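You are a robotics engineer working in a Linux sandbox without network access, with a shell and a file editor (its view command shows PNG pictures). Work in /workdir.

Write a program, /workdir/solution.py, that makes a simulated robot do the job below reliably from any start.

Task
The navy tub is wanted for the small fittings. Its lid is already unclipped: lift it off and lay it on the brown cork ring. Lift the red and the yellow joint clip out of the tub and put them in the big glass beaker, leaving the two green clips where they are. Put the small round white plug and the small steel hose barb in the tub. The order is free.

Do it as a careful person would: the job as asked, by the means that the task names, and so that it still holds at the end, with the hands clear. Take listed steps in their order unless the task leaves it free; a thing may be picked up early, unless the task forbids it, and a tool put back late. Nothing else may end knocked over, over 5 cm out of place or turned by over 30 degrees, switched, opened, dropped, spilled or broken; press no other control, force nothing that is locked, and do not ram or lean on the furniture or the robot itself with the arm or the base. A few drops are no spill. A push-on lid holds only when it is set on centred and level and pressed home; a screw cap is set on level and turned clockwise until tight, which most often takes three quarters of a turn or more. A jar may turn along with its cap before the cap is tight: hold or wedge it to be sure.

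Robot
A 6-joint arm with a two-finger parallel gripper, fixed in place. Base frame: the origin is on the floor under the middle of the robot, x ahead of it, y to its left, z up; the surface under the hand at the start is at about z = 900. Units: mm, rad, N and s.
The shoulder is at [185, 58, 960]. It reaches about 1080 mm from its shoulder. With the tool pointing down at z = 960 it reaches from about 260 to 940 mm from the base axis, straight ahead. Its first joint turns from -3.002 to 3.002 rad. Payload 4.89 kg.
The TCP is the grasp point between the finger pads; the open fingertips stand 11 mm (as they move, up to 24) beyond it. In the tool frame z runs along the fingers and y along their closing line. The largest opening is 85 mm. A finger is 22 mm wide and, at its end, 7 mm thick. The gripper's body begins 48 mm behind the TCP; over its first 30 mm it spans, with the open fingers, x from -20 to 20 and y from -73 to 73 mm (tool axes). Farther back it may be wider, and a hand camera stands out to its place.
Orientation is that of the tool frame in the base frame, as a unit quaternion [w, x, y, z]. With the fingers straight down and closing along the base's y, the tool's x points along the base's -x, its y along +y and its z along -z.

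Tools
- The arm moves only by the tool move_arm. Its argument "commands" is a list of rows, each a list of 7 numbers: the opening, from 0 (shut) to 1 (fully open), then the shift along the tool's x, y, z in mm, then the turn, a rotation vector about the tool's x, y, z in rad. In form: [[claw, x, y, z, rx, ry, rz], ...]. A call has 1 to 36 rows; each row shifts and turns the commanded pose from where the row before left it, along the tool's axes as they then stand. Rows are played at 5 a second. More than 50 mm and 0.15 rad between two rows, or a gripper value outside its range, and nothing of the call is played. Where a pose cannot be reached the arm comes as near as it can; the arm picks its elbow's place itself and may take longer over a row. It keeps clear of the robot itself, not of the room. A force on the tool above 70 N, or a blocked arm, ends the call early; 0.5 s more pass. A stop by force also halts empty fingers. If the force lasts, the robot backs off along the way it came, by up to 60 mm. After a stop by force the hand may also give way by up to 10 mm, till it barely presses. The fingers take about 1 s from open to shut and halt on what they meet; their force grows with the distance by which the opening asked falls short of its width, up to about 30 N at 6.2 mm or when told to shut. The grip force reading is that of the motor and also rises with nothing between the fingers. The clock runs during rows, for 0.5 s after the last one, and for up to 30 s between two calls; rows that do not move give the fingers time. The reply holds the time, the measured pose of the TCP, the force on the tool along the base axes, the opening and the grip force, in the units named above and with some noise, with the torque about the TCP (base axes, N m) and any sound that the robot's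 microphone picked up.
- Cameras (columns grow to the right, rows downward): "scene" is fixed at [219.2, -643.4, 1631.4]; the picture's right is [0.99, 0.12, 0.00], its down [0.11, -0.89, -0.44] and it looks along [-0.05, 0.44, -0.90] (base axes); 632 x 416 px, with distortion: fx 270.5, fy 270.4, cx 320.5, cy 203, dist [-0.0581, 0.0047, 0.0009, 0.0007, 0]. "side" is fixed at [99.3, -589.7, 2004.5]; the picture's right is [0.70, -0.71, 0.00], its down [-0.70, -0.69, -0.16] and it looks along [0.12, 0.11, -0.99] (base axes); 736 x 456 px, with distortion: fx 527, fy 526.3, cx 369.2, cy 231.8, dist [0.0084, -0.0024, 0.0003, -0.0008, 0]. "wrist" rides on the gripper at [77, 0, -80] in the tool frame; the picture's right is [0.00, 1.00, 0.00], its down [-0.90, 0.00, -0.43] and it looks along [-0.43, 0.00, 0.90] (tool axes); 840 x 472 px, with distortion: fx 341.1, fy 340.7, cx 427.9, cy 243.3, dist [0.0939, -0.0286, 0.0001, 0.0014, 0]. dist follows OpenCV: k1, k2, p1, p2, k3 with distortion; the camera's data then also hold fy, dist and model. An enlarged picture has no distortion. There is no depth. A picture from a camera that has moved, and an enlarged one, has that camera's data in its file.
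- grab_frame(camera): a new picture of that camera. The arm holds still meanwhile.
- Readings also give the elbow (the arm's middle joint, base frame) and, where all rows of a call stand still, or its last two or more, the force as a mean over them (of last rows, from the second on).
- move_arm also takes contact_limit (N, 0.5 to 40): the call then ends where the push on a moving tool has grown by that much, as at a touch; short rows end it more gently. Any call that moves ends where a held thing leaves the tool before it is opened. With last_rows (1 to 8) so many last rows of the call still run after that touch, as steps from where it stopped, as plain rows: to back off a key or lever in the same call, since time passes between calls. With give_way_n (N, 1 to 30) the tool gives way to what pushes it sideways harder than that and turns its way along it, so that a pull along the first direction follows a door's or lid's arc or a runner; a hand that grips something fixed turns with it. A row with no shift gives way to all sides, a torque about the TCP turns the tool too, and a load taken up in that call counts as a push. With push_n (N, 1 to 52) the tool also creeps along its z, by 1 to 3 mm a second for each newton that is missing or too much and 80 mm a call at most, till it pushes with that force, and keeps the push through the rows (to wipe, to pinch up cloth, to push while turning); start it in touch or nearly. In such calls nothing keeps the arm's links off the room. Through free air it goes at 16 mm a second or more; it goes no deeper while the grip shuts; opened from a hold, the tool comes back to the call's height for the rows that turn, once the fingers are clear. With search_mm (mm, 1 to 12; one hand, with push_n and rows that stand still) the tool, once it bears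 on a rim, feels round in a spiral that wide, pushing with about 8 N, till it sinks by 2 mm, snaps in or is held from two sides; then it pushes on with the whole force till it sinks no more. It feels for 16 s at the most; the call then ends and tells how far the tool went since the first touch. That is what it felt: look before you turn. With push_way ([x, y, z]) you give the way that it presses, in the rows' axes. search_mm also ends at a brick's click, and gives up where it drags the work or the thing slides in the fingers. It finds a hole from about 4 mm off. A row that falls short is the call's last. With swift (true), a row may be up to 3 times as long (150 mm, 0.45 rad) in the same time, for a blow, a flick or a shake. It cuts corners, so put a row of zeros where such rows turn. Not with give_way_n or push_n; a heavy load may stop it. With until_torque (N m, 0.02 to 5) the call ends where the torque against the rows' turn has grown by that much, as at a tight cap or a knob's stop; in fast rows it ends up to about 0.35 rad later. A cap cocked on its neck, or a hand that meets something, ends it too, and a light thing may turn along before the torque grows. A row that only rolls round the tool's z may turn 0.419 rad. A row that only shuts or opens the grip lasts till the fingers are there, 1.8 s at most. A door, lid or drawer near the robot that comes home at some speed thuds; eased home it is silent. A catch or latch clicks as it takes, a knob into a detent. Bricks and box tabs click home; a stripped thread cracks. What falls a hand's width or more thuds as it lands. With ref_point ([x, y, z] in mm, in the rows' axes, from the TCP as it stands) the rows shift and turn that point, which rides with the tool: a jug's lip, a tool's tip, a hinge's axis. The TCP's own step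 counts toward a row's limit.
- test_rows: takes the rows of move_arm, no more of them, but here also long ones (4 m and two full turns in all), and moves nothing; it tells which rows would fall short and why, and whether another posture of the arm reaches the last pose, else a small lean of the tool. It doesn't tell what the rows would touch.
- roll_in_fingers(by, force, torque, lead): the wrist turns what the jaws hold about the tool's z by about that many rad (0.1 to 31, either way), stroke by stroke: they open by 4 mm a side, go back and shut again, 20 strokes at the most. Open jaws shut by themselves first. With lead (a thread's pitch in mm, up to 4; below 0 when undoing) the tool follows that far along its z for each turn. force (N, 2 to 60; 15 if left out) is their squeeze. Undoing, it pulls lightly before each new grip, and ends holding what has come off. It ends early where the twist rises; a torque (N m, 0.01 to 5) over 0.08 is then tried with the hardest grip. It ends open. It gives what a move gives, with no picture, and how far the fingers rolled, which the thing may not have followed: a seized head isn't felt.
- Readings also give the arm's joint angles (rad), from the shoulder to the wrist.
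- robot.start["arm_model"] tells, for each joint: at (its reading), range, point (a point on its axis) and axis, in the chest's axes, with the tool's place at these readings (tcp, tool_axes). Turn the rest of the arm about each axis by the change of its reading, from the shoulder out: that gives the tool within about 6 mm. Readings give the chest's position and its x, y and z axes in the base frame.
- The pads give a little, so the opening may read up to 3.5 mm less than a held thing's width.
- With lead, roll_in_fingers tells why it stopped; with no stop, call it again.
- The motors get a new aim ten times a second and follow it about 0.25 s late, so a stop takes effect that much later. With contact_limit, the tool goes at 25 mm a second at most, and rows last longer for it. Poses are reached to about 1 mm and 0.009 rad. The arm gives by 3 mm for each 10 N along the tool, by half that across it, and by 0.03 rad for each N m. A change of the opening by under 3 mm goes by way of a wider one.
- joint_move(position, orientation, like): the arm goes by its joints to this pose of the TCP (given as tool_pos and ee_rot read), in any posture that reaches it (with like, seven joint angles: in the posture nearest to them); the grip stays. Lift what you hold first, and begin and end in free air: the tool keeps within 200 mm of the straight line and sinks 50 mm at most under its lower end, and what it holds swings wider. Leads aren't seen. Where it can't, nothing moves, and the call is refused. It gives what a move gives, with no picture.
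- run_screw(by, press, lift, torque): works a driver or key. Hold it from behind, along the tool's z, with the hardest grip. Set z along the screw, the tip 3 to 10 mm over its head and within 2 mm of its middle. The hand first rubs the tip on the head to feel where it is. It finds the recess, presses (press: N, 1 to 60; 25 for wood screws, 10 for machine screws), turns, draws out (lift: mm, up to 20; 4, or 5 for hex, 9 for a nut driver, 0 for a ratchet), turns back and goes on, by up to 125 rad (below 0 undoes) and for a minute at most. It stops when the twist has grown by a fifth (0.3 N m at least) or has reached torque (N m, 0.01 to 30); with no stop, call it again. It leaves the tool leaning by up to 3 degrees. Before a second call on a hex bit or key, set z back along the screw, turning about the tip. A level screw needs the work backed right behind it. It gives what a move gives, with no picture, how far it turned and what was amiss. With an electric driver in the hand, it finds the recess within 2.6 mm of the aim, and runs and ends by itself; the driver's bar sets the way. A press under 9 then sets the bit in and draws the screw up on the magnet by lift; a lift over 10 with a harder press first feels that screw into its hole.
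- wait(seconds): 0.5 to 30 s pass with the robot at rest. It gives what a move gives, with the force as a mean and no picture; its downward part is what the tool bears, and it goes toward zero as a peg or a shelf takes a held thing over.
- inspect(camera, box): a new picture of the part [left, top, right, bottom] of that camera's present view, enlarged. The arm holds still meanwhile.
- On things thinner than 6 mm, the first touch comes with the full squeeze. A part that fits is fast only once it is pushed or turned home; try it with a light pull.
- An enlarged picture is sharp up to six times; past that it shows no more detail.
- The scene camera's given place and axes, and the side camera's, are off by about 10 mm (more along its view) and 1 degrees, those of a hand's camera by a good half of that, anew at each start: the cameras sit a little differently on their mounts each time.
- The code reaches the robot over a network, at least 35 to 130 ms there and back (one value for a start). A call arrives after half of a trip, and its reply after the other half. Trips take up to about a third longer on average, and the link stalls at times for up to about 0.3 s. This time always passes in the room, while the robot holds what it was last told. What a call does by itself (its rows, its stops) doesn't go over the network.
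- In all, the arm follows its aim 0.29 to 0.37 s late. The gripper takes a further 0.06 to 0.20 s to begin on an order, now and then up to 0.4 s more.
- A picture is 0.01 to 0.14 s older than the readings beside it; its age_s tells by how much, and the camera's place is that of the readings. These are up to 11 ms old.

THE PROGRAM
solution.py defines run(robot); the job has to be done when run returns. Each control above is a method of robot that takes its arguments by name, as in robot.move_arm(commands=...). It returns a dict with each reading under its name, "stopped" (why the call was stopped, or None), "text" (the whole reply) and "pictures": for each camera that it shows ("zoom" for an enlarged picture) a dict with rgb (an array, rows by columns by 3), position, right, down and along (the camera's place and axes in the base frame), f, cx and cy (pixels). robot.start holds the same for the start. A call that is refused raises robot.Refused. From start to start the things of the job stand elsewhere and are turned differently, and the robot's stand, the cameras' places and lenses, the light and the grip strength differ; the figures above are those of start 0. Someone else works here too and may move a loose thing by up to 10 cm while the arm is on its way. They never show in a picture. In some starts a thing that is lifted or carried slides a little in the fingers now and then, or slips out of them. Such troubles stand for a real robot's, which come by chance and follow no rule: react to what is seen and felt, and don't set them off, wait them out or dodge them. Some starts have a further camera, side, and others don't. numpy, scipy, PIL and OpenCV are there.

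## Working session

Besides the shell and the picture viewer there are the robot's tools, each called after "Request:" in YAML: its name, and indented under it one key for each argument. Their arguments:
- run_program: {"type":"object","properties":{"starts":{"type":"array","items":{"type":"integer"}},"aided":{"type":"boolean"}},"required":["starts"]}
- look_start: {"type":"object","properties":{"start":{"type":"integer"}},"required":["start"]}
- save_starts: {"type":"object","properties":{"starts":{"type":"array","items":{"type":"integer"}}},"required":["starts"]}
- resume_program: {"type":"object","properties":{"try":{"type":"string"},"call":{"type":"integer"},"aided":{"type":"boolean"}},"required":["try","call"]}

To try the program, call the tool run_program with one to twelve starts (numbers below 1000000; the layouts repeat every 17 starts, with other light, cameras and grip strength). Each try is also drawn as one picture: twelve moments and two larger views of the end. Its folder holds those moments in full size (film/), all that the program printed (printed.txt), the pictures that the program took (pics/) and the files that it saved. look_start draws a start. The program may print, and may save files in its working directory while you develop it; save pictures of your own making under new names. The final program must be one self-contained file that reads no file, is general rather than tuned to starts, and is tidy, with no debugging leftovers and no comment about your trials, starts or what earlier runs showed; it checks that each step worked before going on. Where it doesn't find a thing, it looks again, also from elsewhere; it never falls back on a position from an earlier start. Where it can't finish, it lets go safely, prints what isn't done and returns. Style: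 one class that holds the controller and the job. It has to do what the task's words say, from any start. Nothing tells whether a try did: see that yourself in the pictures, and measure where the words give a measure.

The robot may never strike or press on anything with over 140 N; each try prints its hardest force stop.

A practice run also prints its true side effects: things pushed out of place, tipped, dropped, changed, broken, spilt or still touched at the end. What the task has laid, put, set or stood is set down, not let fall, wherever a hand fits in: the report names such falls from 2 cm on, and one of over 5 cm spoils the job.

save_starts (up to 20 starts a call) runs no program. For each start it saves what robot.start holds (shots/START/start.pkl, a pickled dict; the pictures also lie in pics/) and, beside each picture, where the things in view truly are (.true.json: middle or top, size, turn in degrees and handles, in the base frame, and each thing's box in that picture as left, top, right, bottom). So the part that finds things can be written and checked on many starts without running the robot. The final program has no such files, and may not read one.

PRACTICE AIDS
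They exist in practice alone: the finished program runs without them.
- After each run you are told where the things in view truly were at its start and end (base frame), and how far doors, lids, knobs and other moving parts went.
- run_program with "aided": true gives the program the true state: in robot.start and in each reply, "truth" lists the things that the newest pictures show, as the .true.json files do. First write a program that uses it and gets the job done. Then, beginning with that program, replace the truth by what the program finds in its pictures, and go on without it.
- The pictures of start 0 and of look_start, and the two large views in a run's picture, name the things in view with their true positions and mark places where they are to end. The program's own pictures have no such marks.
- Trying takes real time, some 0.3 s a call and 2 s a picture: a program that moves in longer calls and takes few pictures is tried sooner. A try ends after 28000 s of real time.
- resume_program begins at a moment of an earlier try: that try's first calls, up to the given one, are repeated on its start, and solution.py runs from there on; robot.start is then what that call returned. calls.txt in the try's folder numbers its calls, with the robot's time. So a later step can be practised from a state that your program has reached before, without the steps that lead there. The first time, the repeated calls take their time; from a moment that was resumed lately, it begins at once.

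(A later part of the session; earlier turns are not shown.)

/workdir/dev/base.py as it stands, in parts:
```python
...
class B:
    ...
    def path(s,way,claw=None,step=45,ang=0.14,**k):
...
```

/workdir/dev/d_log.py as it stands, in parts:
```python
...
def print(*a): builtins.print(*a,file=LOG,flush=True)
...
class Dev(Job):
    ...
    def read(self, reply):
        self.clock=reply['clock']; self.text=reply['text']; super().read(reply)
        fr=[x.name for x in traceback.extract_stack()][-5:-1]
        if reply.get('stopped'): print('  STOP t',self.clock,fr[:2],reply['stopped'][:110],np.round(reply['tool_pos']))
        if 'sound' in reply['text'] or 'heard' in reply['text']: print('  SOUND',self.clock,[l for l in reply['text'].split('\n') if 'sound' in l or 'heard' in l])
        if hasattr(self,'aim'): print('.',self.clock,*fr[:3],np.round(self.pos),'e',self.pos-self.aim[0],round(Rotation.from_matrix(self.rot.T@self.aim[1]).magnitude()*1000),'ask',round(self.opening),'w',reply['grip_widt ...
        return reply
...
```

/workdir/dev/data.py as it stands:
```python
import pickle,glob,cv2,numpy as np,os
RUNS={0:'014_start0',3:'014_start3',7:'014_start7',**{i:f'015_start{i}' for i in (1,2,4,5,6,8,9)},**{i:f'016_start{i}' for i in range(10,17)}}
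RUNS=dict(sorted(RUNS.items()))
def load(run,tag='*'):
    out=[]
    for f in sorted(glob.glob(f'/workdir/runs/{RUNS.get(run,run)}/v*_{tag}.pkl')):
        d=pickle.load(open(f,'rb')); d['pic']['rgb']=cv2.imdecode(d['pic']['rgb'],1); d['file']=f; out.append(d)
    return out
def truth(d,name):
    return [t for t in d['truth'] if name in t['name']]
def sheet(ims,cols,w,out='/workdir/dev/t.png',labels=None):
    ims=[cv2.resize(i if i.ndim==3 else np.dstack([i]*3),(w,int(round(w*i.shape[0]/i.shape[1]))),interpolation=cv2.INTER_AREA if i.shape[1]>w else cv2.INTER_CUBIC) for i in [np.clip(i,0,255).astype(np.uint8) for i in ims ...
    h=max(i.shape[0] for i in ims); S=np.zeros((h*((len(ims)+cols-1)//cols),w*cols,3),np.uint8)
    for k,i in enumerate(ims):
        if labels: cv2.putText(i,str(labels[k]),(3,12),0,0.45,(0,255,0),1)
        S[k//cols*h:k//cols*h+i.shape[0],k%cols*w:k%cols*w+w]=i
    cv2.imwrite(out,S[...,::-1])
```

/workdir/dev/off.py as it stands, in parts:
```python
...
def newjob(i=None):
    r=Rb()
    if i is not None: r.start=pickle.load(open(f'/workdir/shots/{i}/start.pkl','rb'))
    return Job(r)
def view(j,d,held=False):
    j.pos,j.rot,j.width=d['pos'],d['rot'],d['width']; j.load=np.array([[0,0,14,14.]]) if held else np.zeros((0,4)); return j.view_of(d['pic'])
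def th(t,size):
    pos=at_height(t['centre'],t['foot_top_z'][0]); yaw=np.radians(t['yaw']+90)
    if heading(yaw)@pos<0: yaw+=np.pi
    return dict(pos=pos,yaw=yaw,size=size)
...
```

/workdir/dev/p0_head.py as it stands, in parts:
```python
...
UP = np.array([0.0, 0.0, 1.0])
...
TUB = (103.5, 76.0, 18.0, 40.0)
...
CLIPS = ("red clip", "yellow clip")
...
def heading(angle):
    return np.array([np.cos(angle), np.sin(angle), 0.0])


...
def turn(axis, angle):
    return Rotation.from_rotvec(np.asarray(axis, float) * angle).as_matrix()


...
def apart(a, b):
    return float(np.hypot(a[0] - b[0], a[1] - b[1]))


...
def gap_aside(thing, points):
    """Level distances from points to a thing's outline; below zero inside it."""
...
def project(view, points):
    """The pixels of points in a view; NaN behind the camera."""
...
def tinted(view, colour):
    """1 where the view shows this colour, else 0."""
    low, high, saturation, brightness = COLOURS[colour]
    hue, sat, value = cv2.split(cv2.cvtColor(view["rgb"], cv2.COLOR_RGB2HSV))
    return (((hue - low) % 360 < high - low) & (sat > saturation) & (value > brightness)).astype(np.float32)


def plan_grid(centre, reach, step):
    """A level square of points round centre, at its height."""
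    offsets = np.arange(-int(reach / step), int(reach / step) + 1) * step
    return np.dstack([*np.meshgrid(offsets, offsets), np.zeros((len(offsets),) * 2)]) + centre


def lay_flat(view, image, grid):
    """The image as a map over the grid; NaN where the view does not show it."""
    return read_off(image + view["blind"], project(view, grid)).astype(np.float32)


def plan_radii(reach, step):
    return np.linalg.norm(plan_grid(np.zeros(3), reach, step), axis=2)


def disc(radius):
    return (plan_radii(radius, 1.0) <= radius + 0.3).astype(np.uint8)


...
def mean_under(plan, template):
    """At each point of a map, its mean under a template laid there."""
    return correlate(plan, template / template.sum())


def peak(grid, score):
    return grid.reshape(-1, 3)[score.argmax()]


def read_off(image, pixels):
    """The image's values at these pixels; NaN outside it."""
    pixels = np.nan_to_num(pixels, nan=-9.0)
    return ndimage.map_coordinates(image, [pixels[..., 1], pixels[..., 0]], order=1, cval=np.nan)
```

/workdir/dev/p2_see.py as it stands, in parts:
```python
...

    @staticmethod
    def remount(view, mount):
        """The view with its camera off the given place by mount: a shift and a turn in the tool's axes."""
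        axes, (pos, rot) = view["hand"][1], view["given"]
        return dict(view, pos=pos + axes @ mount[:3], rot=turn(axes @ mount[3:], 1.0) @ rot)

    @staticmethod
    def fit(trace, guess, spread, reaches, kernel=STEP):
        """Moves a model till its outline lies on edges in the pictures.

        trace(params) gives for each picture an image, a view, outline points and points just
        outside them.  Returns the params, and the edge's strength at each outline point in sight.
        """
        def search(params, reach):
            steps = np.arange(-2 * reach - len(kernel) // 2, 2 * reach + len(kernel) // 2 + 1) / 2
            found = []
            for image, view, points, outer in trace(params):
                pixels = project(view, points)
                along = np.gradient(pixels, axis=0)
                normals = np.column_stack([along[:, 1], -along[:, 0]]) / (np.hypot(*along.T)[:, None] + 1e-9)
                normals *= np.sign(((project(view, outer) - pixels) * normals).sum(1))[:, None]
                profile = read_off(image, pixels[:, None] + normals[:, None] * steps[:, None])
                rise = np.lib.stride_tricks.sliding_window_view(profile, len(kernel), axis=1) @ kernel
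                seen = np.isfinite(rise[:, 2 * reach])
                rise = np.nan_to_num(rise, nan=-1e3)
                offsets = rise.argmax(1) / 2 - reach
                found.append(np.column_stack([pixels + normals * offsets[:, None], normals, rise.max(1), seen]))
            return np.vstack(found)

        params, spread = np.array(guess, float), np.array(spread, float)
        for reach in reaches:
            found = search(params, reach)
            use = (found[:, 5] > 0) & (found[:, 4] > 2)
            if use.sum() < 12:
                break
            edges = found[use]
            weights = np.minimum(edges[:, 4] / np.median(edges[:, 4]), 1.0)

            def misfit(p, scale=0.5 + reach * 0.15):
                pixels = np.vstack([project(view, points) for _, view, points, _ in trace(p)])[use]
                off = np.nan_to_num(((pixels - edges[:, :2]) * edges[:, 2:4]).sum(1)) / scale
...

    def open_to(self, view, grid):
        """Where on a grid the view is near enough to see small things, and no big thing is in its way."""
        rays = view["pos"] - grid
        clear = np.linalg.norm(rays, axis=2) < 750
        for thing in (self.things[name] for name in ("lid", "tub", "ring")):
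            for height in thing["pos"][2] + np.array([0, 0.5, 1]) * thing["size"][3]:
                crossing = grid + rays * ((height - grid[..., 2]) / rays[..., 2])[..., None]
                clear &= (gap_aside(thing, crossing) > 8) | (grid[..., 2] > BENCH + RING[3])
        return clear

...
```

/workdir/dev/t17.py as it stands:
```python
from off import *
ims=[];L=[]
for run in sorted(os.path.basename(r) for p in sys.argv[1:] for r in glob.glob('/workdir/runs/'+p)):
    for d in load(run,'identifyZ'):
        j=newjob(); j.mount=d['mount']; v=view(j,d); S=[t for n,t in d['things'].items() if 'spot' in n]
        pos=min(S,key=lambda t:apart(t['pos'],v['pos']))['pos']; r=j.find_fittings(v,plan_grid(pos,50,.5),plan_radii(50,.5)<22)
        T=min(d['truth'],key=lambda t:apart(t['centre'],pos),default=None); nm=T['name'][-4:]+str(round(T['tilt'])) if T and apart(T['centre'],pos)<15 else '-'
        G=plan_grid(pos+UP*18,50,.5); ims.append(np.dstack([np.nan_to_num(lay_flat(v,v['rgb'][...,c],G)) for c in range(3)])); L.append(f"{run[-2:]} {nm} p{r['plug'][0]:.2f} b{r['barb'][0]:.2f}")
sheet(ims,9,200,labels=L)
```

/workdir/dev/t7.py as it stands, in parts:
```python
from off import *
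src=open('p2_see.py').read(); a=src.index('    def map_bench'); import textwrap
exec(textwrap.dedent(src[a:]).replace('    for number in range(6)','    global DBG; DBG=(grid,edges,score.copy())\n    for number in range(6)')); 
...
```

```bash
cd /workdir/dev; python t17.py '019_*'; grep -hE 'tilt|Trouble|picked' ../runs/019_start25/log.txt | cut -c1-90 | head -50 | tr '\n' ';'
```

```text
Trouble: it found no way there; nothing moved.;  tilt 0;  picked barb t 114.7 w 18.4;Trouble: dropped on purpose.;  tilt 0;  picked plug t 141.5 w 26.4;Trouble: dropped on purpose.;Trouble: there is no free way.;  tilt 0;  picked barb t 200.8 w 19.8;Trouble: dropped on purpose.;  tilt 100;  picked barb t 249.1 w 21.3;Trouble: dropped on purpose.;  tilt 100;Trouble: the fingers met something on their way down to the barb.;  tilt 100;Trouble: the fingers met something on their way down to the barb.;  tilt 100;  picked barb t 335.7 w 21.3;Trouble: the arm fell short.;  tilt 100;  picked barb t 376.2 w 20.2;Trouble: dropped on purpose.;  tilt 100;  picked barb t 436.9 w 21.0;  tilt 0;  picked barb t 539.0 w 17.0;
```

View /workdir/dev/t.png

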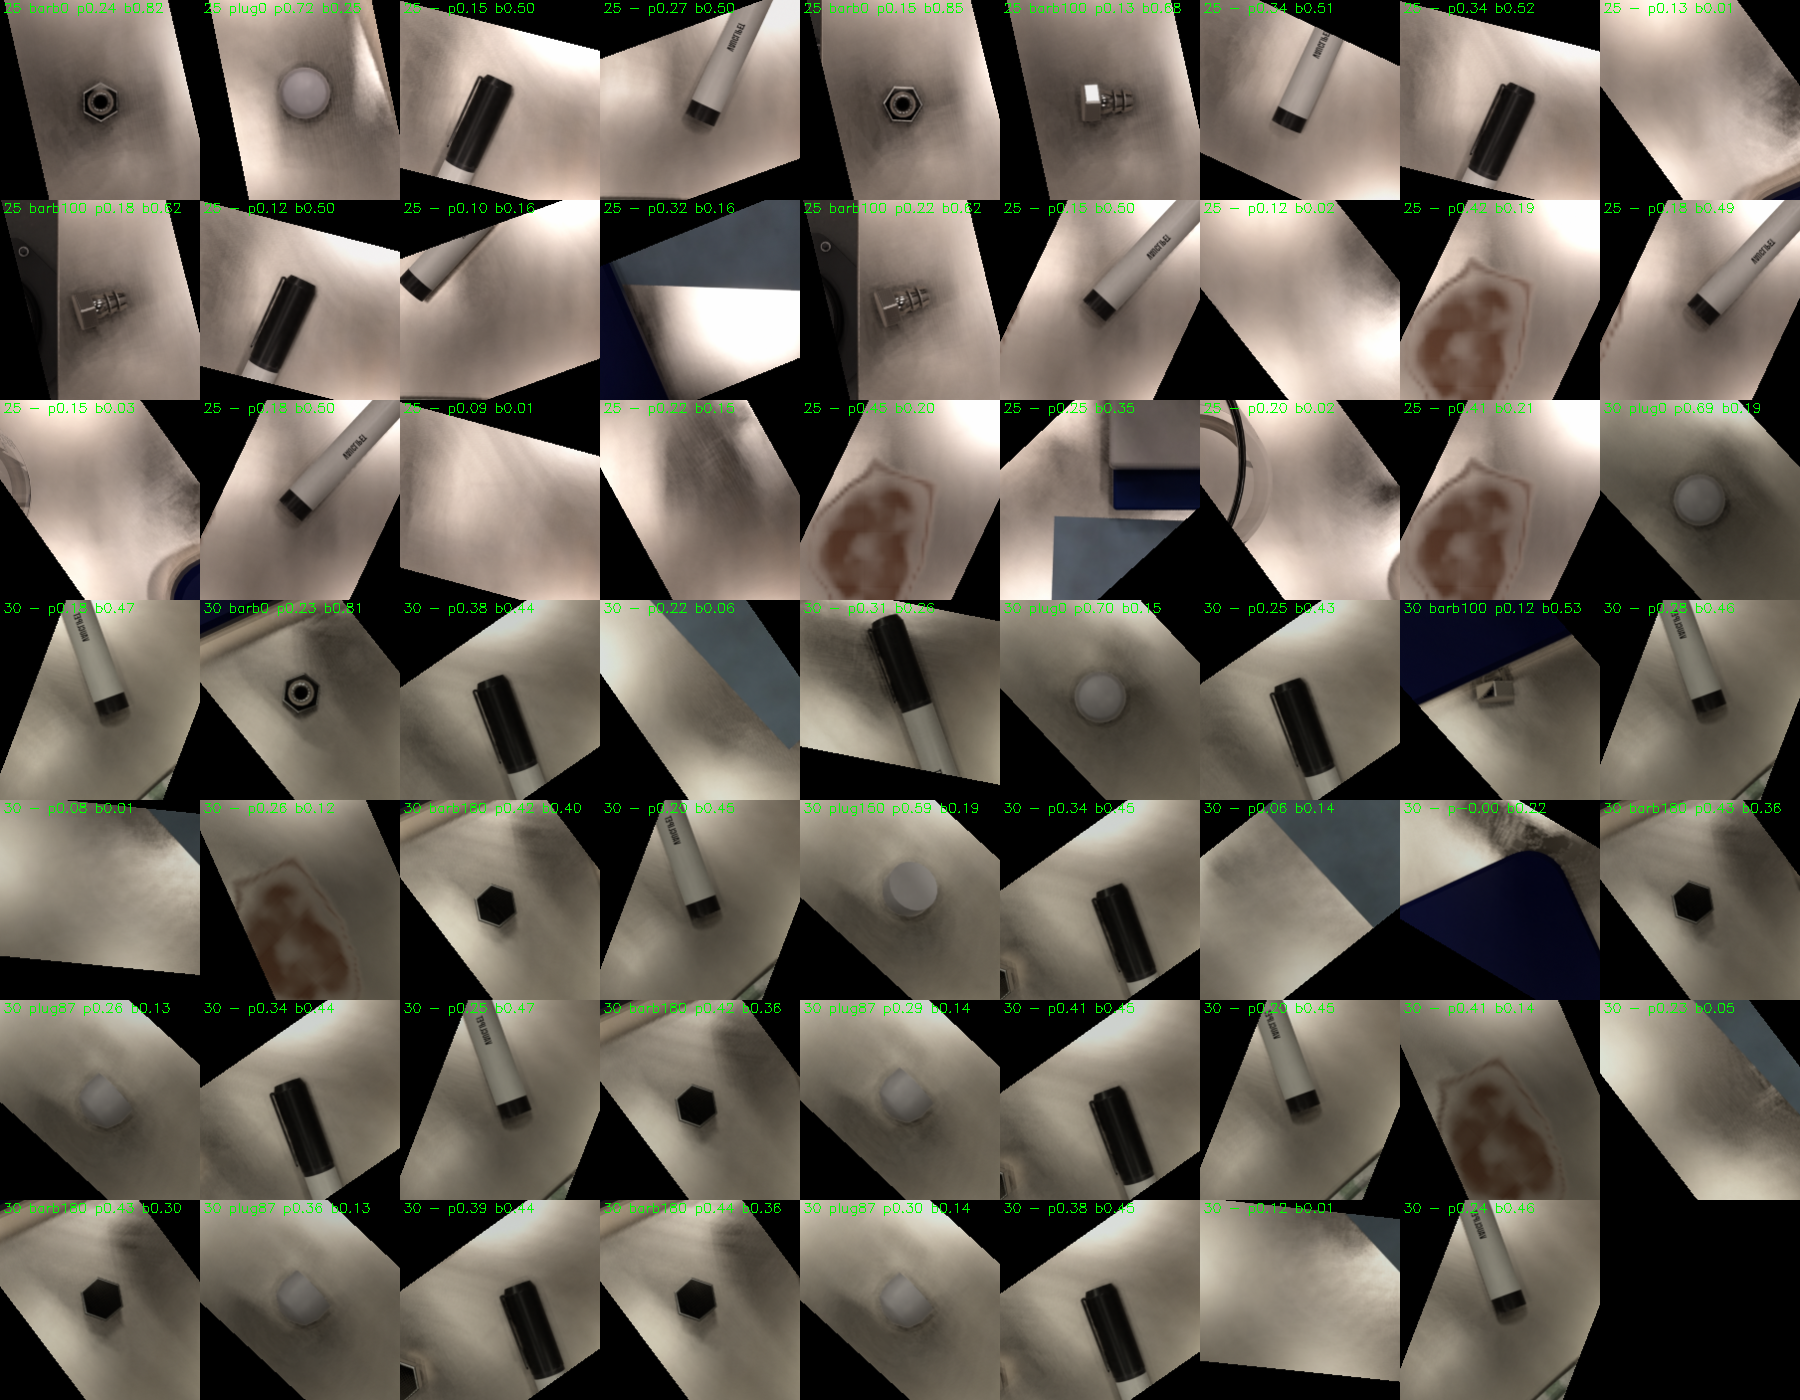

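```bash
cd /workdir/dev; ls ../runs/016_start10/*.pkl | xargs -n1 basename | tr '\n' ' '; cat > mk.py <<'E'
from off import *
out=[]
for run in sorted(os.path.basename(r) for p in sys.argv[1:] for r in glob.glob('/workdir/runs/'+p)):
    for d in load(run,'identifyZ')+load(run,'look_in_tub'):
        if not d['truth']: continue
        j=newjob(); j.mount=d['mount']; v=view(j,d); v={k:v[k] for k in ('pos','rot','centre','dist','focal')}|{'rgb':v['rgb'].astype(np.float16),'blind':v['blind'].astype(np.float16)}
        F=[t for t in d['truth'] if t['name'] in ('white blanking plug','steel hose barb')]
        if d['tag']=='identifyZ':
            pos=min([t for n,t in d['things'].items() if 'spot' in n],key=lambda t:apart(t['pos'],v['pos']))['pos']; tub=None; F=[t for t in F if apart(t['centre'],pos)<24]
        else:
            tub=th(truth(d,'clip tub')[0],TUB); pos=tub['pos']+UP*4; F=[t for t in F if gap_aside(tub,np.array(t['centre']))<0]
            key=(run,str([t['centre'] for t in F]))
            if key in [o.get('key') for o in out]: continue
        out.append(dict(run=run,v=v,pos=pos,tub=tub,F=F,key=key if tub else None))
pickle.dump(out,open('/tmp/fit.pkl','wb')); print(len(out))
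E
python mk.py '017_*' '018_*' '019_*'
```

```text
v00_survey.pkl v01_survey.pkl v02_survey.pkl v03_lid.pkl v04_ring.pkl v05_ring.pkl v06_laid.pkl v07_tub.pkl v08_clip.pkl v09_beaker.pkl v10_beaker.pkl v11_beaker.pkl v12_tub.pkl v13_clip.pkl v14_beaker.pkl v15_beaker.pkl v16_beaker.pkl v17_hover_plug.pkl v18_zoom_plug.pkl v19_tub.pkl v20_tub.pkl v21_hover_barb.pkl v22_zoom_barb.pkl v23_tub.pkl v24_tub.pkl v25_final.pkl v26_final.pkl v27_final.pkl 151
```

```bash
cd /workdir/dev; cat > t18.py <<'E'
from off import *
DS=pickle.load(open('/tmp/fit.pkl','rb'))
for o in DS:
    o['v']['rgb']=o['v']['rgb'].astype(np.float32); o['v']['blind']=o['v']['blind'].astype(np.float32)
def maps(view,grid,S=0.035,CH=2.0,H=14,R=(7.5,15.5),T=2.5):
    clips=cv2.dilate(sum(tinted(view,c) for c in (*CLIPS,'green clip')),disc(7))
    levels=np.log(view['rgb']+30)+np.where(clips>0,np.nan,0)[...,None]
    planes=[lay_flat(view,im,grid+UP*H) for im in (levels.mean(2),CH*(levels[...,2]-levels[...,0]))]
    slopes=np.nan_to_num(np.array([np.gradient(cv2.GaussianBlur(p,(0,0),s),0.5) for p,s in zip(planes,(0.8,1.5))]))
    cells=plan_grid(np.zeros(3),36,0.5); edges=[]
    for a in np.arange(12)*np.pi/12:
        al,ac=cells@heading(a),cells@heading(a+np.pi/2); k=((abs(al)<0.3)&(abs(ac)<T))[64:-64,64:-64]
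        p=sum(mean_under(s[1]*np.cos(a)+s[0]*np.sin(a),k)**2-0.5*mean_under(s[0]*np.cos(a)-s[1]*np.sin(a),k)**2 for s in slopes).clip(0)
        edges.append((p/(p+S*S)).astype(np.float32))
    rims=[];outer=[];bars=[]
    for n in range(24):
        a=n*np.pi/12; al,ac=cells@heading(a),cells@heading(a+np.pi/2)
        rims.append(cv2.dilate(edges[n%12],np.uint8((abs(ac)<0.3)&(al>R[0])&(al<R[1]))))
        outer.append(cv2.dilate(edges[n%12],np.uint8((abs(ac)<0.3)&(al>20)&(al<28))))
        e=edges[(n+6)%12]; sides=[cv2.dilate(e,np.uint8((abs(al)<0.3)&(ac*s>3)&(ac*s<14))) for s in (1,-1)]
        bars.append(mean_under(np.minimum(*sides),(abs(ac)<0.4)&(al>18)&(al<32)))
    return np.sort(rims,axis=0),np.array(outer),np.max(bars,axis=0)
def run(score,**k):
    res=[]
    for o in DS:
        grid=plan_grid(o['pos'],135 if o['tub'] else 56,0.5); ok=gap_aside(o['tub'],grid)<-12 if o['tub'] else plan_radii(56,.5)<22
        key=str(k)
        if o.get('k')!=key: r,out,b=maps(o['v'],grid,**k); o['m']=(r.mean(0),r[:12].mean(0),r[:6].mean(0),out.mean(0),np.median(out,axis=0),b); o['k']=key
        s=np.where(ok,cv2.GaussianBlur(score(*o['m']),(0,0),3),-1); where='tub' if o['tub'] else 'bench'
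        for t in o['F']:
            near=np.linalg.norm(grid[...,:2]-t['centre'][:2],axis=2)<16; p=peak(grid,np.where(near,s,-1)); i=np.where(near,s,-1).argmax()
            res.append((where,t['name'][-4:]+str(round(t['tilt']/90)),s.flat[i],apart(p,t['centre']),o['run'][-2:],[round(float(m.flat[i]),2) for m in o['m']])); s=np.where(np.linalg.norm(grid-p,axis=2)<22,-1,s)
        i=s.argmax(); res.append((where,'none',s.max(),0,o['run'][-2:],[round(float(m.flat[i]),2) for m in o['m']]))
    for key in sorted({r[:2] for r in res}):
        R=sorted([r for r in res if r[:2]==key],key=lambda r:r[2],reverse=key[1]=='none'); print(key,len(R),np.round([r[2] for r in R[:5]]+[R[-1][2]],2).tolist(),'err',round(max(r[3] for r in R),1),R[0][4:])
if __name__=='__main__':
    t0=time.time(); run(lambda m,h,q,o,om,b:h-om*0.5-b*0.5); print(time.time()-t0)
    run(lambda m,h,q,o,om,b:m-om*0.5-b*0.5)
E
python t18.py
```

```text
('bench', 'barb0') 15 [-1.0, -1.0, -1.0, -1.0, -1.0, -1.0] err 81.5 ('17', [-inf, -inf, -inf, -inf, -inf, 1.6119011318507023e+22])
('bench', 'barb1') 4 [-1.0, -1.0, -1.0, -1.0, -1.0] err 83.0 ('25', [-inf, -inf, -inf, -inf, -inf, 1.6119011318507023e+22])
('bench', 'barb2') 5 [-1.0, -1.0, -1.0, -1.0, -1.0, -1.0] err 79.4 ('30', [-inf, -inf, -inf, -inf, -inf, 1.6119011318507023e+22])
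('bench', 'none') 121 [-1.0, -1.0, -1.0, -1.0, -1.0, -1.0] err 0 ('17', [-inf, -inf, -inf, -inf, -inf, 1.6119011318507023e+22])
('bench', 'plug0') 12 [-1.0, -1.0, -1.0, -1.0, -1.0, -1.0] err 84.5 ('17', [-inf, -inf, -inf, -inf, -inf, 1.6119011318507023e+22])
('bench', 'plug1') 4 [-1.0, -1.0, -1.0, -1.0, -1.0] err 80.9 ('30', [-inf, -inf, -inf, -inf, -inf, 1.6119011318507023e+22])
('bench', 'plug2') 2 [-1.0, -1.0, -1.0] err 81.1 ('20', [-inf, -inf, -inf, -inf, -inf, 1.6119011318507023e+22])
('tub', 'barb0') 16 [-1.0, -1.0, -1.0, -1.0, -1.0, -1.0] err 194.5 ('17', [-inf, -inf, -inf, -inf, -inf, 9.024967081170875e+21])
('tub', 'none') 30 [-1.0, -1.0, -1.0, -1.0, -1.0, -1.0] err 0 ('17', [-inf, -inf, -inf, -inf, -inf, 9.024967081170875e+21])
('tub', 'plug0') 11 [-1.0, -1.0, -1.0, -1.0, -1.0, -1.0] err 232.4 ('17', [-inf, -inf, -inf, -inf, -inf, 9.024967081170875e+21])
('tub', 'plug2') 1 [-1.0, -1.0] err 144.3 ('20', [-inf, -inf, -inf, -inf, -inf, 9.024967081170875e+21])
68.38484644889832
('bench', 'barb0') 15 [-1.0, -1.0, -1.0, -1.0, -1.0, -1.0] err 81.5 ('17', [-inf, -inf, -inf, -inf, -inf, 1.6119011318507023e+22])
('bench', 'barb1') 4 [-1.0, -1.0, -1.0, -1.0, -1.0] err 83.0 ('25', [-inf, -inf, -inf, -inf, -inf, 1.6119011318507023e+22])
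('bench', 'barb2') 5 [-1.0, -1.0, -1.0, -1.0, -1.0, -1.0] err 79.4 ('30', [-inf, -inf, -inf, -inf, -inf, 1.6119011318507023e+22])
('bench', 'none') 121 [-1.0, -1.0, -1.0, -1.0, -1.0, -1.0] err 0 ('17', [-inf, -inf, -inf, -inf, -inf, 1.6119011318507023e+22])
('bench', 'plug0') 12 [-1.0, -1.0, -1.0, -1.0, -1.0, -1.0] err 84.5 ('17', [-inf, -inf, -inf, -inf, -inf, 1.6119011318507023e+22])
('bench', 'plug1') 4 [-1.0, -1.0, -1.0, -1.0, -1.0] err 80.9 ('30', [-inf, -inf, -inf, -inf, -inf, 1.6119011318507023e+22])
('bench', 'plug2') 2 [-1.0, -1.0, -1.0] err 81.1 ('20', [-inf, -inf, -inf, -inf, -inf, 1.6119011318507023e+22])
('tub', 'barb0') 16 [-1.0, -1.0, -1.0, -1.0, -1.0, -1.0] err 194.5 ('17', [-inf, -inf, -inf, -inf, -inf, 9.024967081170875e+21])
('tub', 'none') 30 [-1.0, -1.0, -1.0, -1.0, -1.0, -1.0] err 0 ('17', [-inf, -inf, -inf, -inf, -inf, 9.024967081170875e+21])
('tub', 'plug0') 11 [-1.0, -1.0, -1.0, -1.0, -1.0, -1.0] err 232.4 ('17', [-inf, -inf, -inf, -inf, -inf, 9.024967081170875e+21])
('tub', 'plug2') 1 [-1.0, -1.0] err 144.3 ('20', [-inf, -inf, -inf, -inf, -inf, 9.024967081170875e+21])
numpy/_core/_methods.py:134: RuntimeWarning: overflow encountered in reduce
  ret = umr_sum(arr, axis, dtype, out, keepdims, where=where)
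/workdir/dev/t18.py:37: RuntimeWarning: invalid value encountered in subtract
  t0=time.time(); run(lambda m,h,q,o,om,b:h-om*0.5-b*0.5); print(time.time()-t0)
/workdir/dev/t18.py:38: RuntimeWarning: invalid value encountered in subtract
  run(lambda m,h,q,o,om,b:m-om*0.5-b*0.5)
```

```bash
cd /workdir/dev; sed -i 's/^def maps/def dil(a,k): return cv2.dilate(a,k,borderValue=0)\ndef maps/; s/rims.append(cv2.dilate/rims.append(dil/; s/outer.append(cv2.dilate/outer.append(dil/; s/sides=\[cv2.dilate/sides=[dil/' t18.py; python t18.py
```

```text
('bench', 'barb0') 15 [0.46000000834465027, 0.5400000214576721, 0.550000011920929, 0.5600000023841858, 0.5799999833106995, 0.7200000286102295] err 4.6 ('20', [0.99, 0.99, 0.98, 0.29, 0.24, 0.76])
('bench', 'barb1') 4 [0.20999999344348907, 0.23000000417232513, 0.5299999713897705, 0.5400000214576721, 0.5400000214576721] err 7.6 ('25', [0.82, 0.73, 0.66, 0.41, 0.33, 0.57])
('bench', 'barb2') 5 [0.6399999856948853, 0.75, 0.7900000214576721, 0.800000011920929, 0.8100000023841858, 0.8100000023841858] err 2.2 ('30', [0.99, 0.99, 0.98, 0.26, 0.25, 0.4])
('bench', 'none') 121 [0.41999998688697815, 0.4000000059604645, 0.25999999046325684, 0.25999999046325684, 0.25, -1.0] err 0 ('24', [0.78, 0.57, 0.23, 0.07, 0.02, 0.17])
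('bench', 'plug0') 12 [0.28999999165534973, 0.38999998569488525, 0.4399999976158142, 0.46000000834465027, 0.49000000953674316, 0.7300000190734863] err 3.6 ('24', [0.94, 0.92, 0.9, 0.58, 0.47, 0.73])
('bench', 'plug1') 4 [0.4699999988079071, 0.49000000953674316, 0.5, 0.5, 0.5] err 1.3 ('30', [0.82, 0.76, 0.69, 0.24, 0.2, 0.28])
('bench', 'plug2') 2 [0.2199999988079071, 0.5899999737739563, 0.5899999737739563] err 3.7 ('20', [0.96, 0.93, 0.88, 0.67, 0.69, 0.57])
('tub', 'barb0') 16 [0.10999999940395355, 0.30000001192092896, 0.4399999976158142, 0.46000000834465027, 0.5199999809265137, 0.7099999785423279] err 14.5 ('25', [0.84, 0.71, 0.53, 0.34, 0.12, 0.91])
('tub', 'none') 30 [0.20000000298023224, 0.20000000298023224, 0.1599999964237213, 0.1599999964237213, 0.14000000059604645, -0.05000000074505806] err 0 ('26', [0.66, 0.46, 0.33, 0.16, 0.07, 0.36])
('tub', 'plug0') 11 [0.28999999165534973, 0.3100000023841858, 0.4699999988079071, 0.49000000953674316, 0.5199999809265137, 0.6499999761581421] err 4.3 ('17', [0.99, 0.98, 0.96, 0.51, 0.51, 0.83])
('tub', 'plug2') 1 [0.20999999344348907, 0.20999999344348907] err 15.8 ('20', [0.9, 0.81, 0.63, 0.29, 0.22, 0.98])
59.83456587791443
('bench', 'barb0') 15 [0.47999998927116394, 0.5600000023841858, 0.5899999737739563, 0.5899999737739563, 0.6000000238418579, 0.7300000190734863] err 6.2 ('20', [0.99, 0.98, 0.97, 0.3, 0.24, 0.76])
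('bench', 'barb1') 4 [0.3199999928474426, 0.33000001311302185, 0.5699999928474426, 0.5899999737739563, 0.5899999737739563] err 7.1 ('25', [0.81, 0.7, 0.63, 0.4, 0.32, 0.57])
('bench', 'barb2') 5 [0.6700000166893005, 0.7699999809265137, 0.800000011920929, 0.8100000023841858, 0.8199999928474426, 0.8199999928474426] err 3.5 ('30', [0.97, 0.95, 0.91, 0.23, 0.19, 0.38])
('bench', 'none') 121 [0.6499999761581421, 0.6000000238418579, 0.5199999809265137, 0.5, 0.3799999952316284, -0.14000000059604645] err 0 ('24', [0.78, 0.57, 0.23, 0.05, 0.03, 0.18])
('bench', 'plug0') 12 [0.3199999928474426, 0.44999998807907104, 0.49000000953674316, 0.5099999904632568, 0.5299999713897705, 0.7599999904632568] err 4.1 ('24', [0.94, 0.92, 0.89, 0.55, 0.45, 0.72])
('bench', 'plug1') 4 [0.550000011920929, 0.5699999928474426, 0.5799999833106995, 0.5799999833106995, 0.5799999833106995] err 1.7 ('30', [0.82, 0.75, 0.69, 0.24, 0.2, 0.27])
('bench', 'plug2') 2 [0.27000001072883606, 0.6600000262260437, 0.6600000262260437] err 3.7 ('20', [0.96, 0.93, 0.88, 0.67, 0.69, 0.57])
('tub', 'barb0') 16 [0.30000001192092896, 0.36000001430511475, 0.4699999988079071, 0.5099999904632568, 0.5799999833106995, 0.7200000286102295] err 14.4 ('25', [0.76, 0.52, 0.06, 0.45, 0.51, 0.41])
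('tub', 'none') 30 [0.4099999964237213, 0.3700000047683716, 0.36000001430511475, 0.36000001430511475, 0.3499999940395355, 0.2199999988079071] err 0 ('26', [0.66, 0.46, 0.33, 0.16, 0.07, 0.36])
('tub', 'plug0') 11 [0.3199999928474426, 0.36000001430511475, 0.49000000953674316, 0.5199999809265137, 0.550000011920929, 0.6700000166893005] err 5.0 ('17', [0.99, 0.98, 0.97, 0.51, 0.49, 0.77])
('tub', 'plug2') 1 [0.3199999928474426, 0.3199999928474426] err 15.7 ('20', [0.89, 0.8, 0.62, 0.33, 0.27, 0.87])
```

```bash
cd /workdir/dev; cat > t19.py <<'E'
from t18 import *
import t18
def show(score,top=14,**k):
    res=[]
    for n,o in enumerate(DS):
        grid=plan_grid(o['pos'],135 if o['tub'] else 56,0.5); ok=gap_aside(o['tub'],grid)<-12 if o['tub'] else plan_radii(56,.5)<22
        if o.get('k')!=str(k): r,out,b=t18.maps(o['v'],grid,**k); o['m']=(r.mean(0),r[:12].mean(0),r[:5].mean(0),out.mean(0),np.median(out,axis=0),b); o['k']=str(k)
        s=np.where(ok,cv2.GaussianBlur(score(*o['m']),(0,0),2),-1); where='tub' if o['tub'] else 'bench'
        def add(name,i,e): res.append((where,name,float(s.flat[i]),e,o['run'][-2:],[round(float(m.flat[i]),2) for m in o['m'][1:]],n,grid.reshape(-1,3)[i]))
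        for t in o['F']:
            near=np.linalg.norm(grid[...,:2]-t['centre'][:2],axis=2)<16; i=np.where(near,s,-1).argmax(); p=grid.reshape(-1,3)[i]
            add(t['name'][-4:]+str(round(t['tilt']/90)),i,apart(p,t['centre'])); s=np.where(np.linalg.norm(grid-p,axis=2)<22,-1,s)
        add('none',s.argmax(),0)
    for key in sorted({r[:2] for r in res}):
        R=sorted([r for r in res if r[:2]==key],key=lambda r:r[2],reverse=key[1]=='none'); print(key,len(R),[round(r[2],2) for r in R[:6]+R[-1:]],'err',round(max(r[3] for r in R),1),R[0][4:6])
    F=sorted([r for r in res if r[1]=='none'],key=lambda r:-r[2])[:top]+sorted([r for r in res if r[1]!='none'],key=lambda r:r[2])[:top]; ims=[]
    for r in F:
        v=DS[r[6]]['v']; G=plan_grid(r[7]+UP*14,45,.5); im=np.dstack([np.nan_to_num(lay_flat(v,v['rgb'][...,c],G)) for c in range(3)]); cv2.circle(im,(90,90),2,(255,0,0),-1); ims.append(im)
    sheet(ims,7,200,labels=[f"{r[1]} {r[2]:.2f} q{r[5][1]} b{r[5][4]}" for r in F])
if __name__=='__main__':
    show(lambda m,h,q,o,om,b:q-om*0.3)
E
python t19.py
```

```text
('bench', 'barb0') 15 [0.84, 0.84, 0.85, 0.85, 0.87, 0.87, 0.96] err 2.6 ('17', [0.99, 0.99, 0.48, 0.48, 0.41])
('bench', 'barb1') 4 [0.56, 0.6, 0.72, 0.88, 0.88] err 8.1 ('25', [0.77, 0.72, 0.44, 0.36, 0.59])
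('bench', 'barb2') 5 [0.9, 0.95, 0.95, 0.96, 0.96, 0.96] err 1.4 ('30', [0.99, 0.99, 0.3, 0.26, 0.46])
('bench', 'none') 121 [0.7, 0.69, 0.66, 0.65, 0.64, 0.64, -0.01] err 0 ('30', [0.93, 0.89, 0.16, 0.12, 0.84])
('bench', 'plug0') 12 [0.7, 0.7, 0.73, 0.74, 0.74, 0.75, 0.84] err 3.1 ('20', [0.88, 0.82, 0.38, 0.31, 0.43])
('bench', 'plug1') 4 [0.59, 0.59, 0.62, 0.63, 0.63] err 1.4 ('30', [0.75, 0.67, 0.23, 0.2, 0.23])
('bench', 'plug2') 2 [0.65, 0.74, 0.74] err 4.0 ('20', [0.93, 0.87, 0.66, 0.68, 0.67])
('tub', 'barb0') 16 [0.45, 0.78, 0.81, 0.81, 0.82, 0.84, 0.93] err 14.6 ('25', [0.78, 0.59, 0.51, 0.52, 0.93])
('tub', 'none') 30 [0.51, 0.42, 0.33, 0.31, 0.28, 0.28, 0.11] err 0 ('20', [0.83, 0.61, 0.3, 0.22, 1.0])
('tub', 'plug0') 11 [0.76, 0.82, 0.82, 0.83, 0.83, 0.83, 0.87] err 3.6 ('17', [0.95, 0.92, 0.56, 0.5, 0.76])
('tub', 'plug2') 1 [0.82, 0.82] err 6.5 ('20', [1.0, 0.99, 0.59, 0.54, 0.96])
```

View /workdir/dev/t.png

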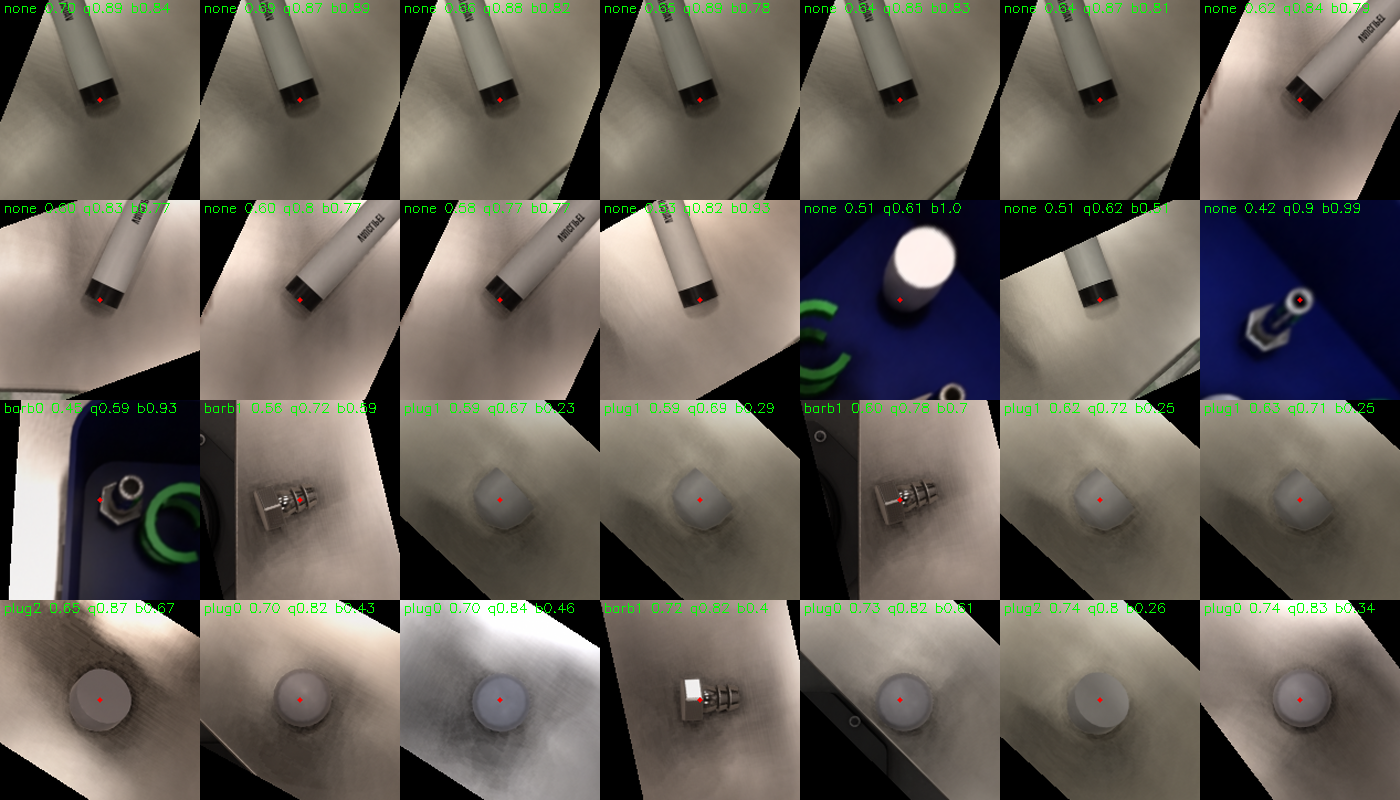

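```bash
cd /workdir/dev; python - <<'E'
s=open('p2_see.py').read()
a=s.index("    @staticmethod\n    def find_fittings"); b=s.index("    def open_to")
s=s[:a]+'''    @staticmethod
    def runs_on(view, place):
        """Whether two long parallel edges lead away from a place, as they do from the end of a pen."""
        strip = plan_grid(np.zeros(3), 32, 0.5)[34:-34, 88::2]
        points = place + np.array([strip @ turn(UP, angle).T for angle in np.radians(range(0, 360, 4))])
        levels = read_off(np.log(view["rgb"].mean(2) + 30), project(view, points))
        edges = abs(np.median(np.nan_to_num(levels[:, 3:] - levels[:, :-3]), axis=2))
        return np.minimum(edges[:, :-34], ndimage.maximum_filter1d(edges, 7)[:, 34:]).max()

    def find_fittings(self, view, grid, allowed):
        """The places of the fittings on the allowed part of a grid of 0.5 mm, by name.

        However it lies, a fitting has an edge close by in every direction.  The plug is light and smooth.
        """
        clips = cv2.dilate(sum(tinted(view, colour) for colour in (*CLIPS, "green clip")), disc(7))
        levels = np.where(clips[..., None] > 0, np.nan, np.log(view["rgb"] + 30))
        grey, tint = (lay_flat(view, image, grid + UP * 14)
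                      for image in (levels.mean(2), 2 * (levels[..., 2] - levels[..., 0])))
        slopes = np.nan_to_num([np.gradient(cv2.GaussianBlur(plan, (0, 0), blur), 0.5)
                                for plan, blur in ((grey, 0.8), (tint, 1.5))])
        cells, rims, beyond = plan_grid(np.zeros(3), 28, 0.5), [], []
        for angle in np.arange(12) * np.pi / 12:
            along, across = cells @ heading(angle), cells @ heading(angle + np.pi / 2)
            stretch = ((abs(along) < 0.3) & (abs(across) < 2.5))[48:-48, 48:-48]
            power = sum(mean_under(dx * np.cos(angle) + dy * np.sin(angle), stretch) ** 2
                        - mean_under(dy * np.cos(angle) - dx * np.sin(angle), stretch) ** 2 / 2 for dy, dx in slopes)
            edge = power.clip(0) / (power.clip(0) + 0.035 ** 2)
            for side, (maps, middle) in product((1, -1), ((rims, 11.5), (beyond, 24))):
                ray = (abs(across) < 0.3) & (abs(along * side - middle) < 4)
                maps.append(cv2.dilate(edge, np.uint8(ray), borderValue=0))
        score = cv2.GaussianBlur(np.sort(rims, axis=0)[:5].mean(0) - 0.3 * np.median(beyond, axis=0), (0, 0), 2)
        score[~allowed] = 0
        found = []
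        for _ in range(2):
            best, distance = score.max(), np.linalg.norm(grid - peak(grid, score), axis=2)
            if best > 0.3:
                place = np.average(grid.reshape(-1, 3), 0, ((score - best + 0.25).clip(0) * (distance < 12)).ravel())
                inner = np.linalg.norm(grid - place, axis=2) < 7
                found.append((best, place, np.exp(np.nanmedian(grey[inner])) - 30, np.hypot(*slopes[0])[inner].mean(), self.runs_on(view, place + UP * 9)))
            score[distance < 28] = 0
        return found

'''+s[b:]
open('p2_see.py','w').write(s)
E
cat > t20.py <<'E'
from off import *
DS=pickle.load(open('/tmp/fit.pkl','rb')); j=newjob(); res=[]; t0=time.time()
for n,o in enumerate(DS):
    v=o['v']; v['rgb']=v['rgb'].astype(np.float32); v['blind']=v['blind'].astype(np.float32)
    grid=plan_grid(o['pos'],135 if o['tub'] else 56,0.5); ok=gap_aside(o['tub'],grid)<-8 if o['tub'] else plan_radii(56,.5)<22
    F=list(o['F']); where='tub' if o['tub'] else 'bench'
    for s,p,g,b,bar in j.find_fittings(v,grid,ok):
        t=min(F,key=lambda t:apart(t['centre'],p),default=None)
        if t and apart(t['centre'],p)<18: F.remove(t); res.append((where,t['name'][-4:]+str(round(t['tilt']/90)),s,apart(t['centre'],p),g,b,bar))
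        else: res.append((where,'none',s,0,g,b,bar))
    for t in F: print('MISS',n,o['run'],where,t['name'])
print(time.time()-t0)
for key in sorted({r[:2] for r in res}):
    R=np.array([r[2:] for r in res if r[:2]==key],float); print(key,len(R),*[f"{n} {R[:,k].min():.3f}-{R[:,k].max():.3f}" for k,n in enumerate(('score','err','grey','busy','bar'))])
print([(round(float(r[2]),2),round(float(r[6]),3)) for r in sorted(res,key=lambda r:-r[2]) if r[:2]==('bench','none')])
E
python t20.py
```

```text
46.733243465423584
('bench', 'barb0') 15 score 0.837-0.959 err 0.518-3.611 grey 22.555-68.832 busy 0.333-0.458 bar 0.037-0.100
('bench', 'barb1') 4 score 0.558-0.878 err 1.764-7.771 grey 54.905-68.302 busy 0.183-0.222 bar 0.038-0.047
('bench', 'barb2') 5 score 0.902-0.961 err 0.926-1.533 grey 5.807-9.362 busy 0.027-0.035 bar 0.026-0.037
('bench', 'none') 25 score 0.320-0.700 err 0.000-0.000 grey 20.967-84.980 busy 0.041-0.157 bar 0.056-0.354
('bench', 'plug0') 12 score 0.700-0.837 err 0.170-1.747 grey 83.580-136.266 busy 0.012-0.025 bar 0.033-0.068
('bench', 'plug1') 4 score 0.585-0.634 err 1.037-1.618 grey 100.631-119.242 busy 0.022-0.023 bar 0.031-0.038
('bench', 'plug2') 2 score 0.648-0.738 err 3.830-4.416 grey 97.300-105.891 busy 0.003-0.009 bar 0.030-0.064
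('tub', 'barb0') 16 score 0.448-0.929 err 3.065-11.962 grey 15.195-50.224 busy 0.150-0.310 bar 0.016-0.176
('tub', 'none') 2 score 0.310-0.333 err 0.000-0.000 grey 32.673-37.410 busy 0.011-0.012 bar 0.068-0.107
('tub', 'plug0') 11 score 0.765-0.873 err 0.281-2.095 grey 104.568-193.594 busy 0.009-0.018 bar 0.020-0.052
('tub', 'plug2') 1 score 0.820-0.820 err 6.081-6.081 grey 244.193-244.193 busy 0.001-0.001 bar 0.040-0.040
[(0.7, 0.128), (0.69, 0.154), (0.66, 0.111), (0.65, 0.1), (0.64, 0.086), (0.64, 0.103), (0.62, 0.115), (0.6, 0.094), (0.6, 0.118), (0.58, 0.114), (0.53, 0.175), (0.51, 0.294), (0.42, 0.188), (0.4, 0.075), (0.4, 0.092), (0.4, 0.089), (0.39, 0.091), (0.37, 0.093), (0.37, 0.089), (0.36, 0.354), (0.36, 0.09), (0.35, 0.078), (0.34, 0.088), (0.34, 0.056), (0.32, 0.109)]
```

```bash
cd /workdir/dev; cat > t21.py <<'E'
from off import *
DS=pickle.load(open('/tmp/fit.pkl','rb')); j=newjob()
if not os.path.exists('/tmp/cand.pkl'):
    C=[]
    for n,o in enumerate(DS):
        if o['tub']: continue
        v=o['v']; v['rgb']=v['rgb'].astype(np.float32); v['blind']=v['blind'].astype(np.float32)
        for s,p,g,b,bar in j.find_fittings(v,plan_grid(o['pos'],56,0.5),plan_radii(56,.5)<22)[:1]:
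            t=min(o['F'],key=lambda t:apart(t['centre'],p),default=None); C.append((n,p,s,t['name'][-4:] if t and apart(t['centre'],p)<18 else 'none'))
    pickle.dump(C,open('/tmp/cand.pkl','wb'))
C=pickle.load(open('/tmp/cand.pkl','rb'))
def bar(view,place,lo,hi,w,mode,q):
    al,ac=np.meshgrid(np.arange(lo,hi+1.),np.arange(-17,17.1,.5)); strip=np.dstack([al,ac,al*0])
    points = place + np.array([strip @ turn(UP, angle).T for angle in np.radians(range(0, 360, 3))])
    L=np.log(view['rgb'].astype(np.float32)+30); px=project(view,points)
    out=[]
    for im in (L.mean(2),2*(L[...,2]-L[...,0]))[:1+(mode>=2)]:
        lv=read_off(im,px); out.append(np.median(np.nan_to_num(lv[:,w:]-lv[:,:-w]),axis=2))
    e=out[0]
    if mode==1: return np.minimum(e[:,:-34],ndimage.maximum_filter1d(-e,7)[:,34:]).max()
    if mode==3: e=out[0]+out[1]; return np.minimum(e[:,:-34],ndimage.maximum_filter1d(-e,7)[:,34:]).max()
    e=np.linalg.norm(out,axis=0)
    return np.minimum(e[:,:-34],ndimage.maximum_filter1d(e,7)[:,34:]).max()
for lo,hi in ((12,32),(14,40)):
  for w in (3,6):
    for mode in (0,1,2,3):
        R={}
        for n,p,s,name in C:
            if name!='none' or s>0.45: R.setdefault(name,[]).append(round(float(bar(DS[n]['v'],p+UP*9,lo,hi,w,mode,0)),3))
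        print(lo,hi,w,mode,'none',sorted(R['none'])[:4],'barb',sorted(R['barb'])[-4:],'plug',sorted(R['plug'])[-3:])
E
rm -f /tmp/cand.pkl; python t21.py
```

```text
12 32 3 0 none [0.085, 0.096, 0.105, 0.106] barb [0.056, 0.057, 0.069, 0.101] plug [0.056, 0.073, 0.075]
12 32 3 1 none [0.018, 0.053, 0.081, 0.082] barb [0.024, 0.024, 0.045, 0.059] plug [0.026, 0.026, 0.049]
12 32 3 2 none [0.097, 0.109, 0.112, 0.114] barb [0.056, 0.058, 0.069, 0.101] plug [0.057, 0.073, 0.077]
12 32 3 3 none [0.031, 0.062, 0.121, 0.123] barb [0.027, 0.028, 0.035, 0.064] plug [0.028, 0.029, 0.054]
12 32 6 0 none [0.14, 0.145, 0.146, 0.153] barb [0.091, 0.099, 0.099, 0.154] plug [0.097, 0.103, 0.132]
12 32 6 1 none [0.034, 0.037, 0.066, 0.077] barb [0.037, 0.041, 0.041, 0.073] plug [0.042, 0.042, 0.078]
12 32 6 2 none [0.153, 0.153, 0.164, 0.165] barb [0.096, 0.099, 0.101, 0.154] plug [0.098, 0.104, 0.133]
12 32 6 3 none [0.044, 0.045, 0.134, 0.139] barb [0.037, 0.042, 0.043, 0.077] plug [0.047, 0.048, 0.09]
14 40 3 0 none [0.072, 0.077, 0.08, 0.1] barb [0.051, 0.055, 0.081, 0.088] plug [0.065, 0.074, 0.075]
14 40 3 1 none [0.015, 0.032, 0.04, 0.059] barb [0.021, 0.023, 0.035, 0.039] plug [0.02, 0.02, 0.032]
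14 40 3 2 none [0.087, 0.091, 0.093, 0.107] barb [0.054, 0.059, 0.081, 0.088] plug [0.065, 0.076, 0.077]
14 40 3 3 none [0.022, 0.055, 0.055, 0.096] barb [0.024, 0.028, 0.038, 0.044] plug [0.023, 0.03, 0.037]
14 40 6 0 none [0.118, 0.12, 0.129, 0.143] barb [0.093, 0.095, 0.1, 0.161] plug [0.095, 0.099, 0.117]
14 40 6 1 none [0.019, 0.033, 0.042, 0.043] barb [0.035, 0.038, 0.04, 0.041] plug [0.03, 0.034, 0.065]
14 40 6 2 none [0.136, 0.136, 0.139, 0.158] barb [0.093, 0.1, 0.105, 0.161] plug [0.095, 0.101, 0.131]
14 40 6 3 none [0.025, 0.041, 0.055, 0.055] barb [0.038, 0.04, 0.041, 0.045] plug [0.038, 0.039, 0.067]
```

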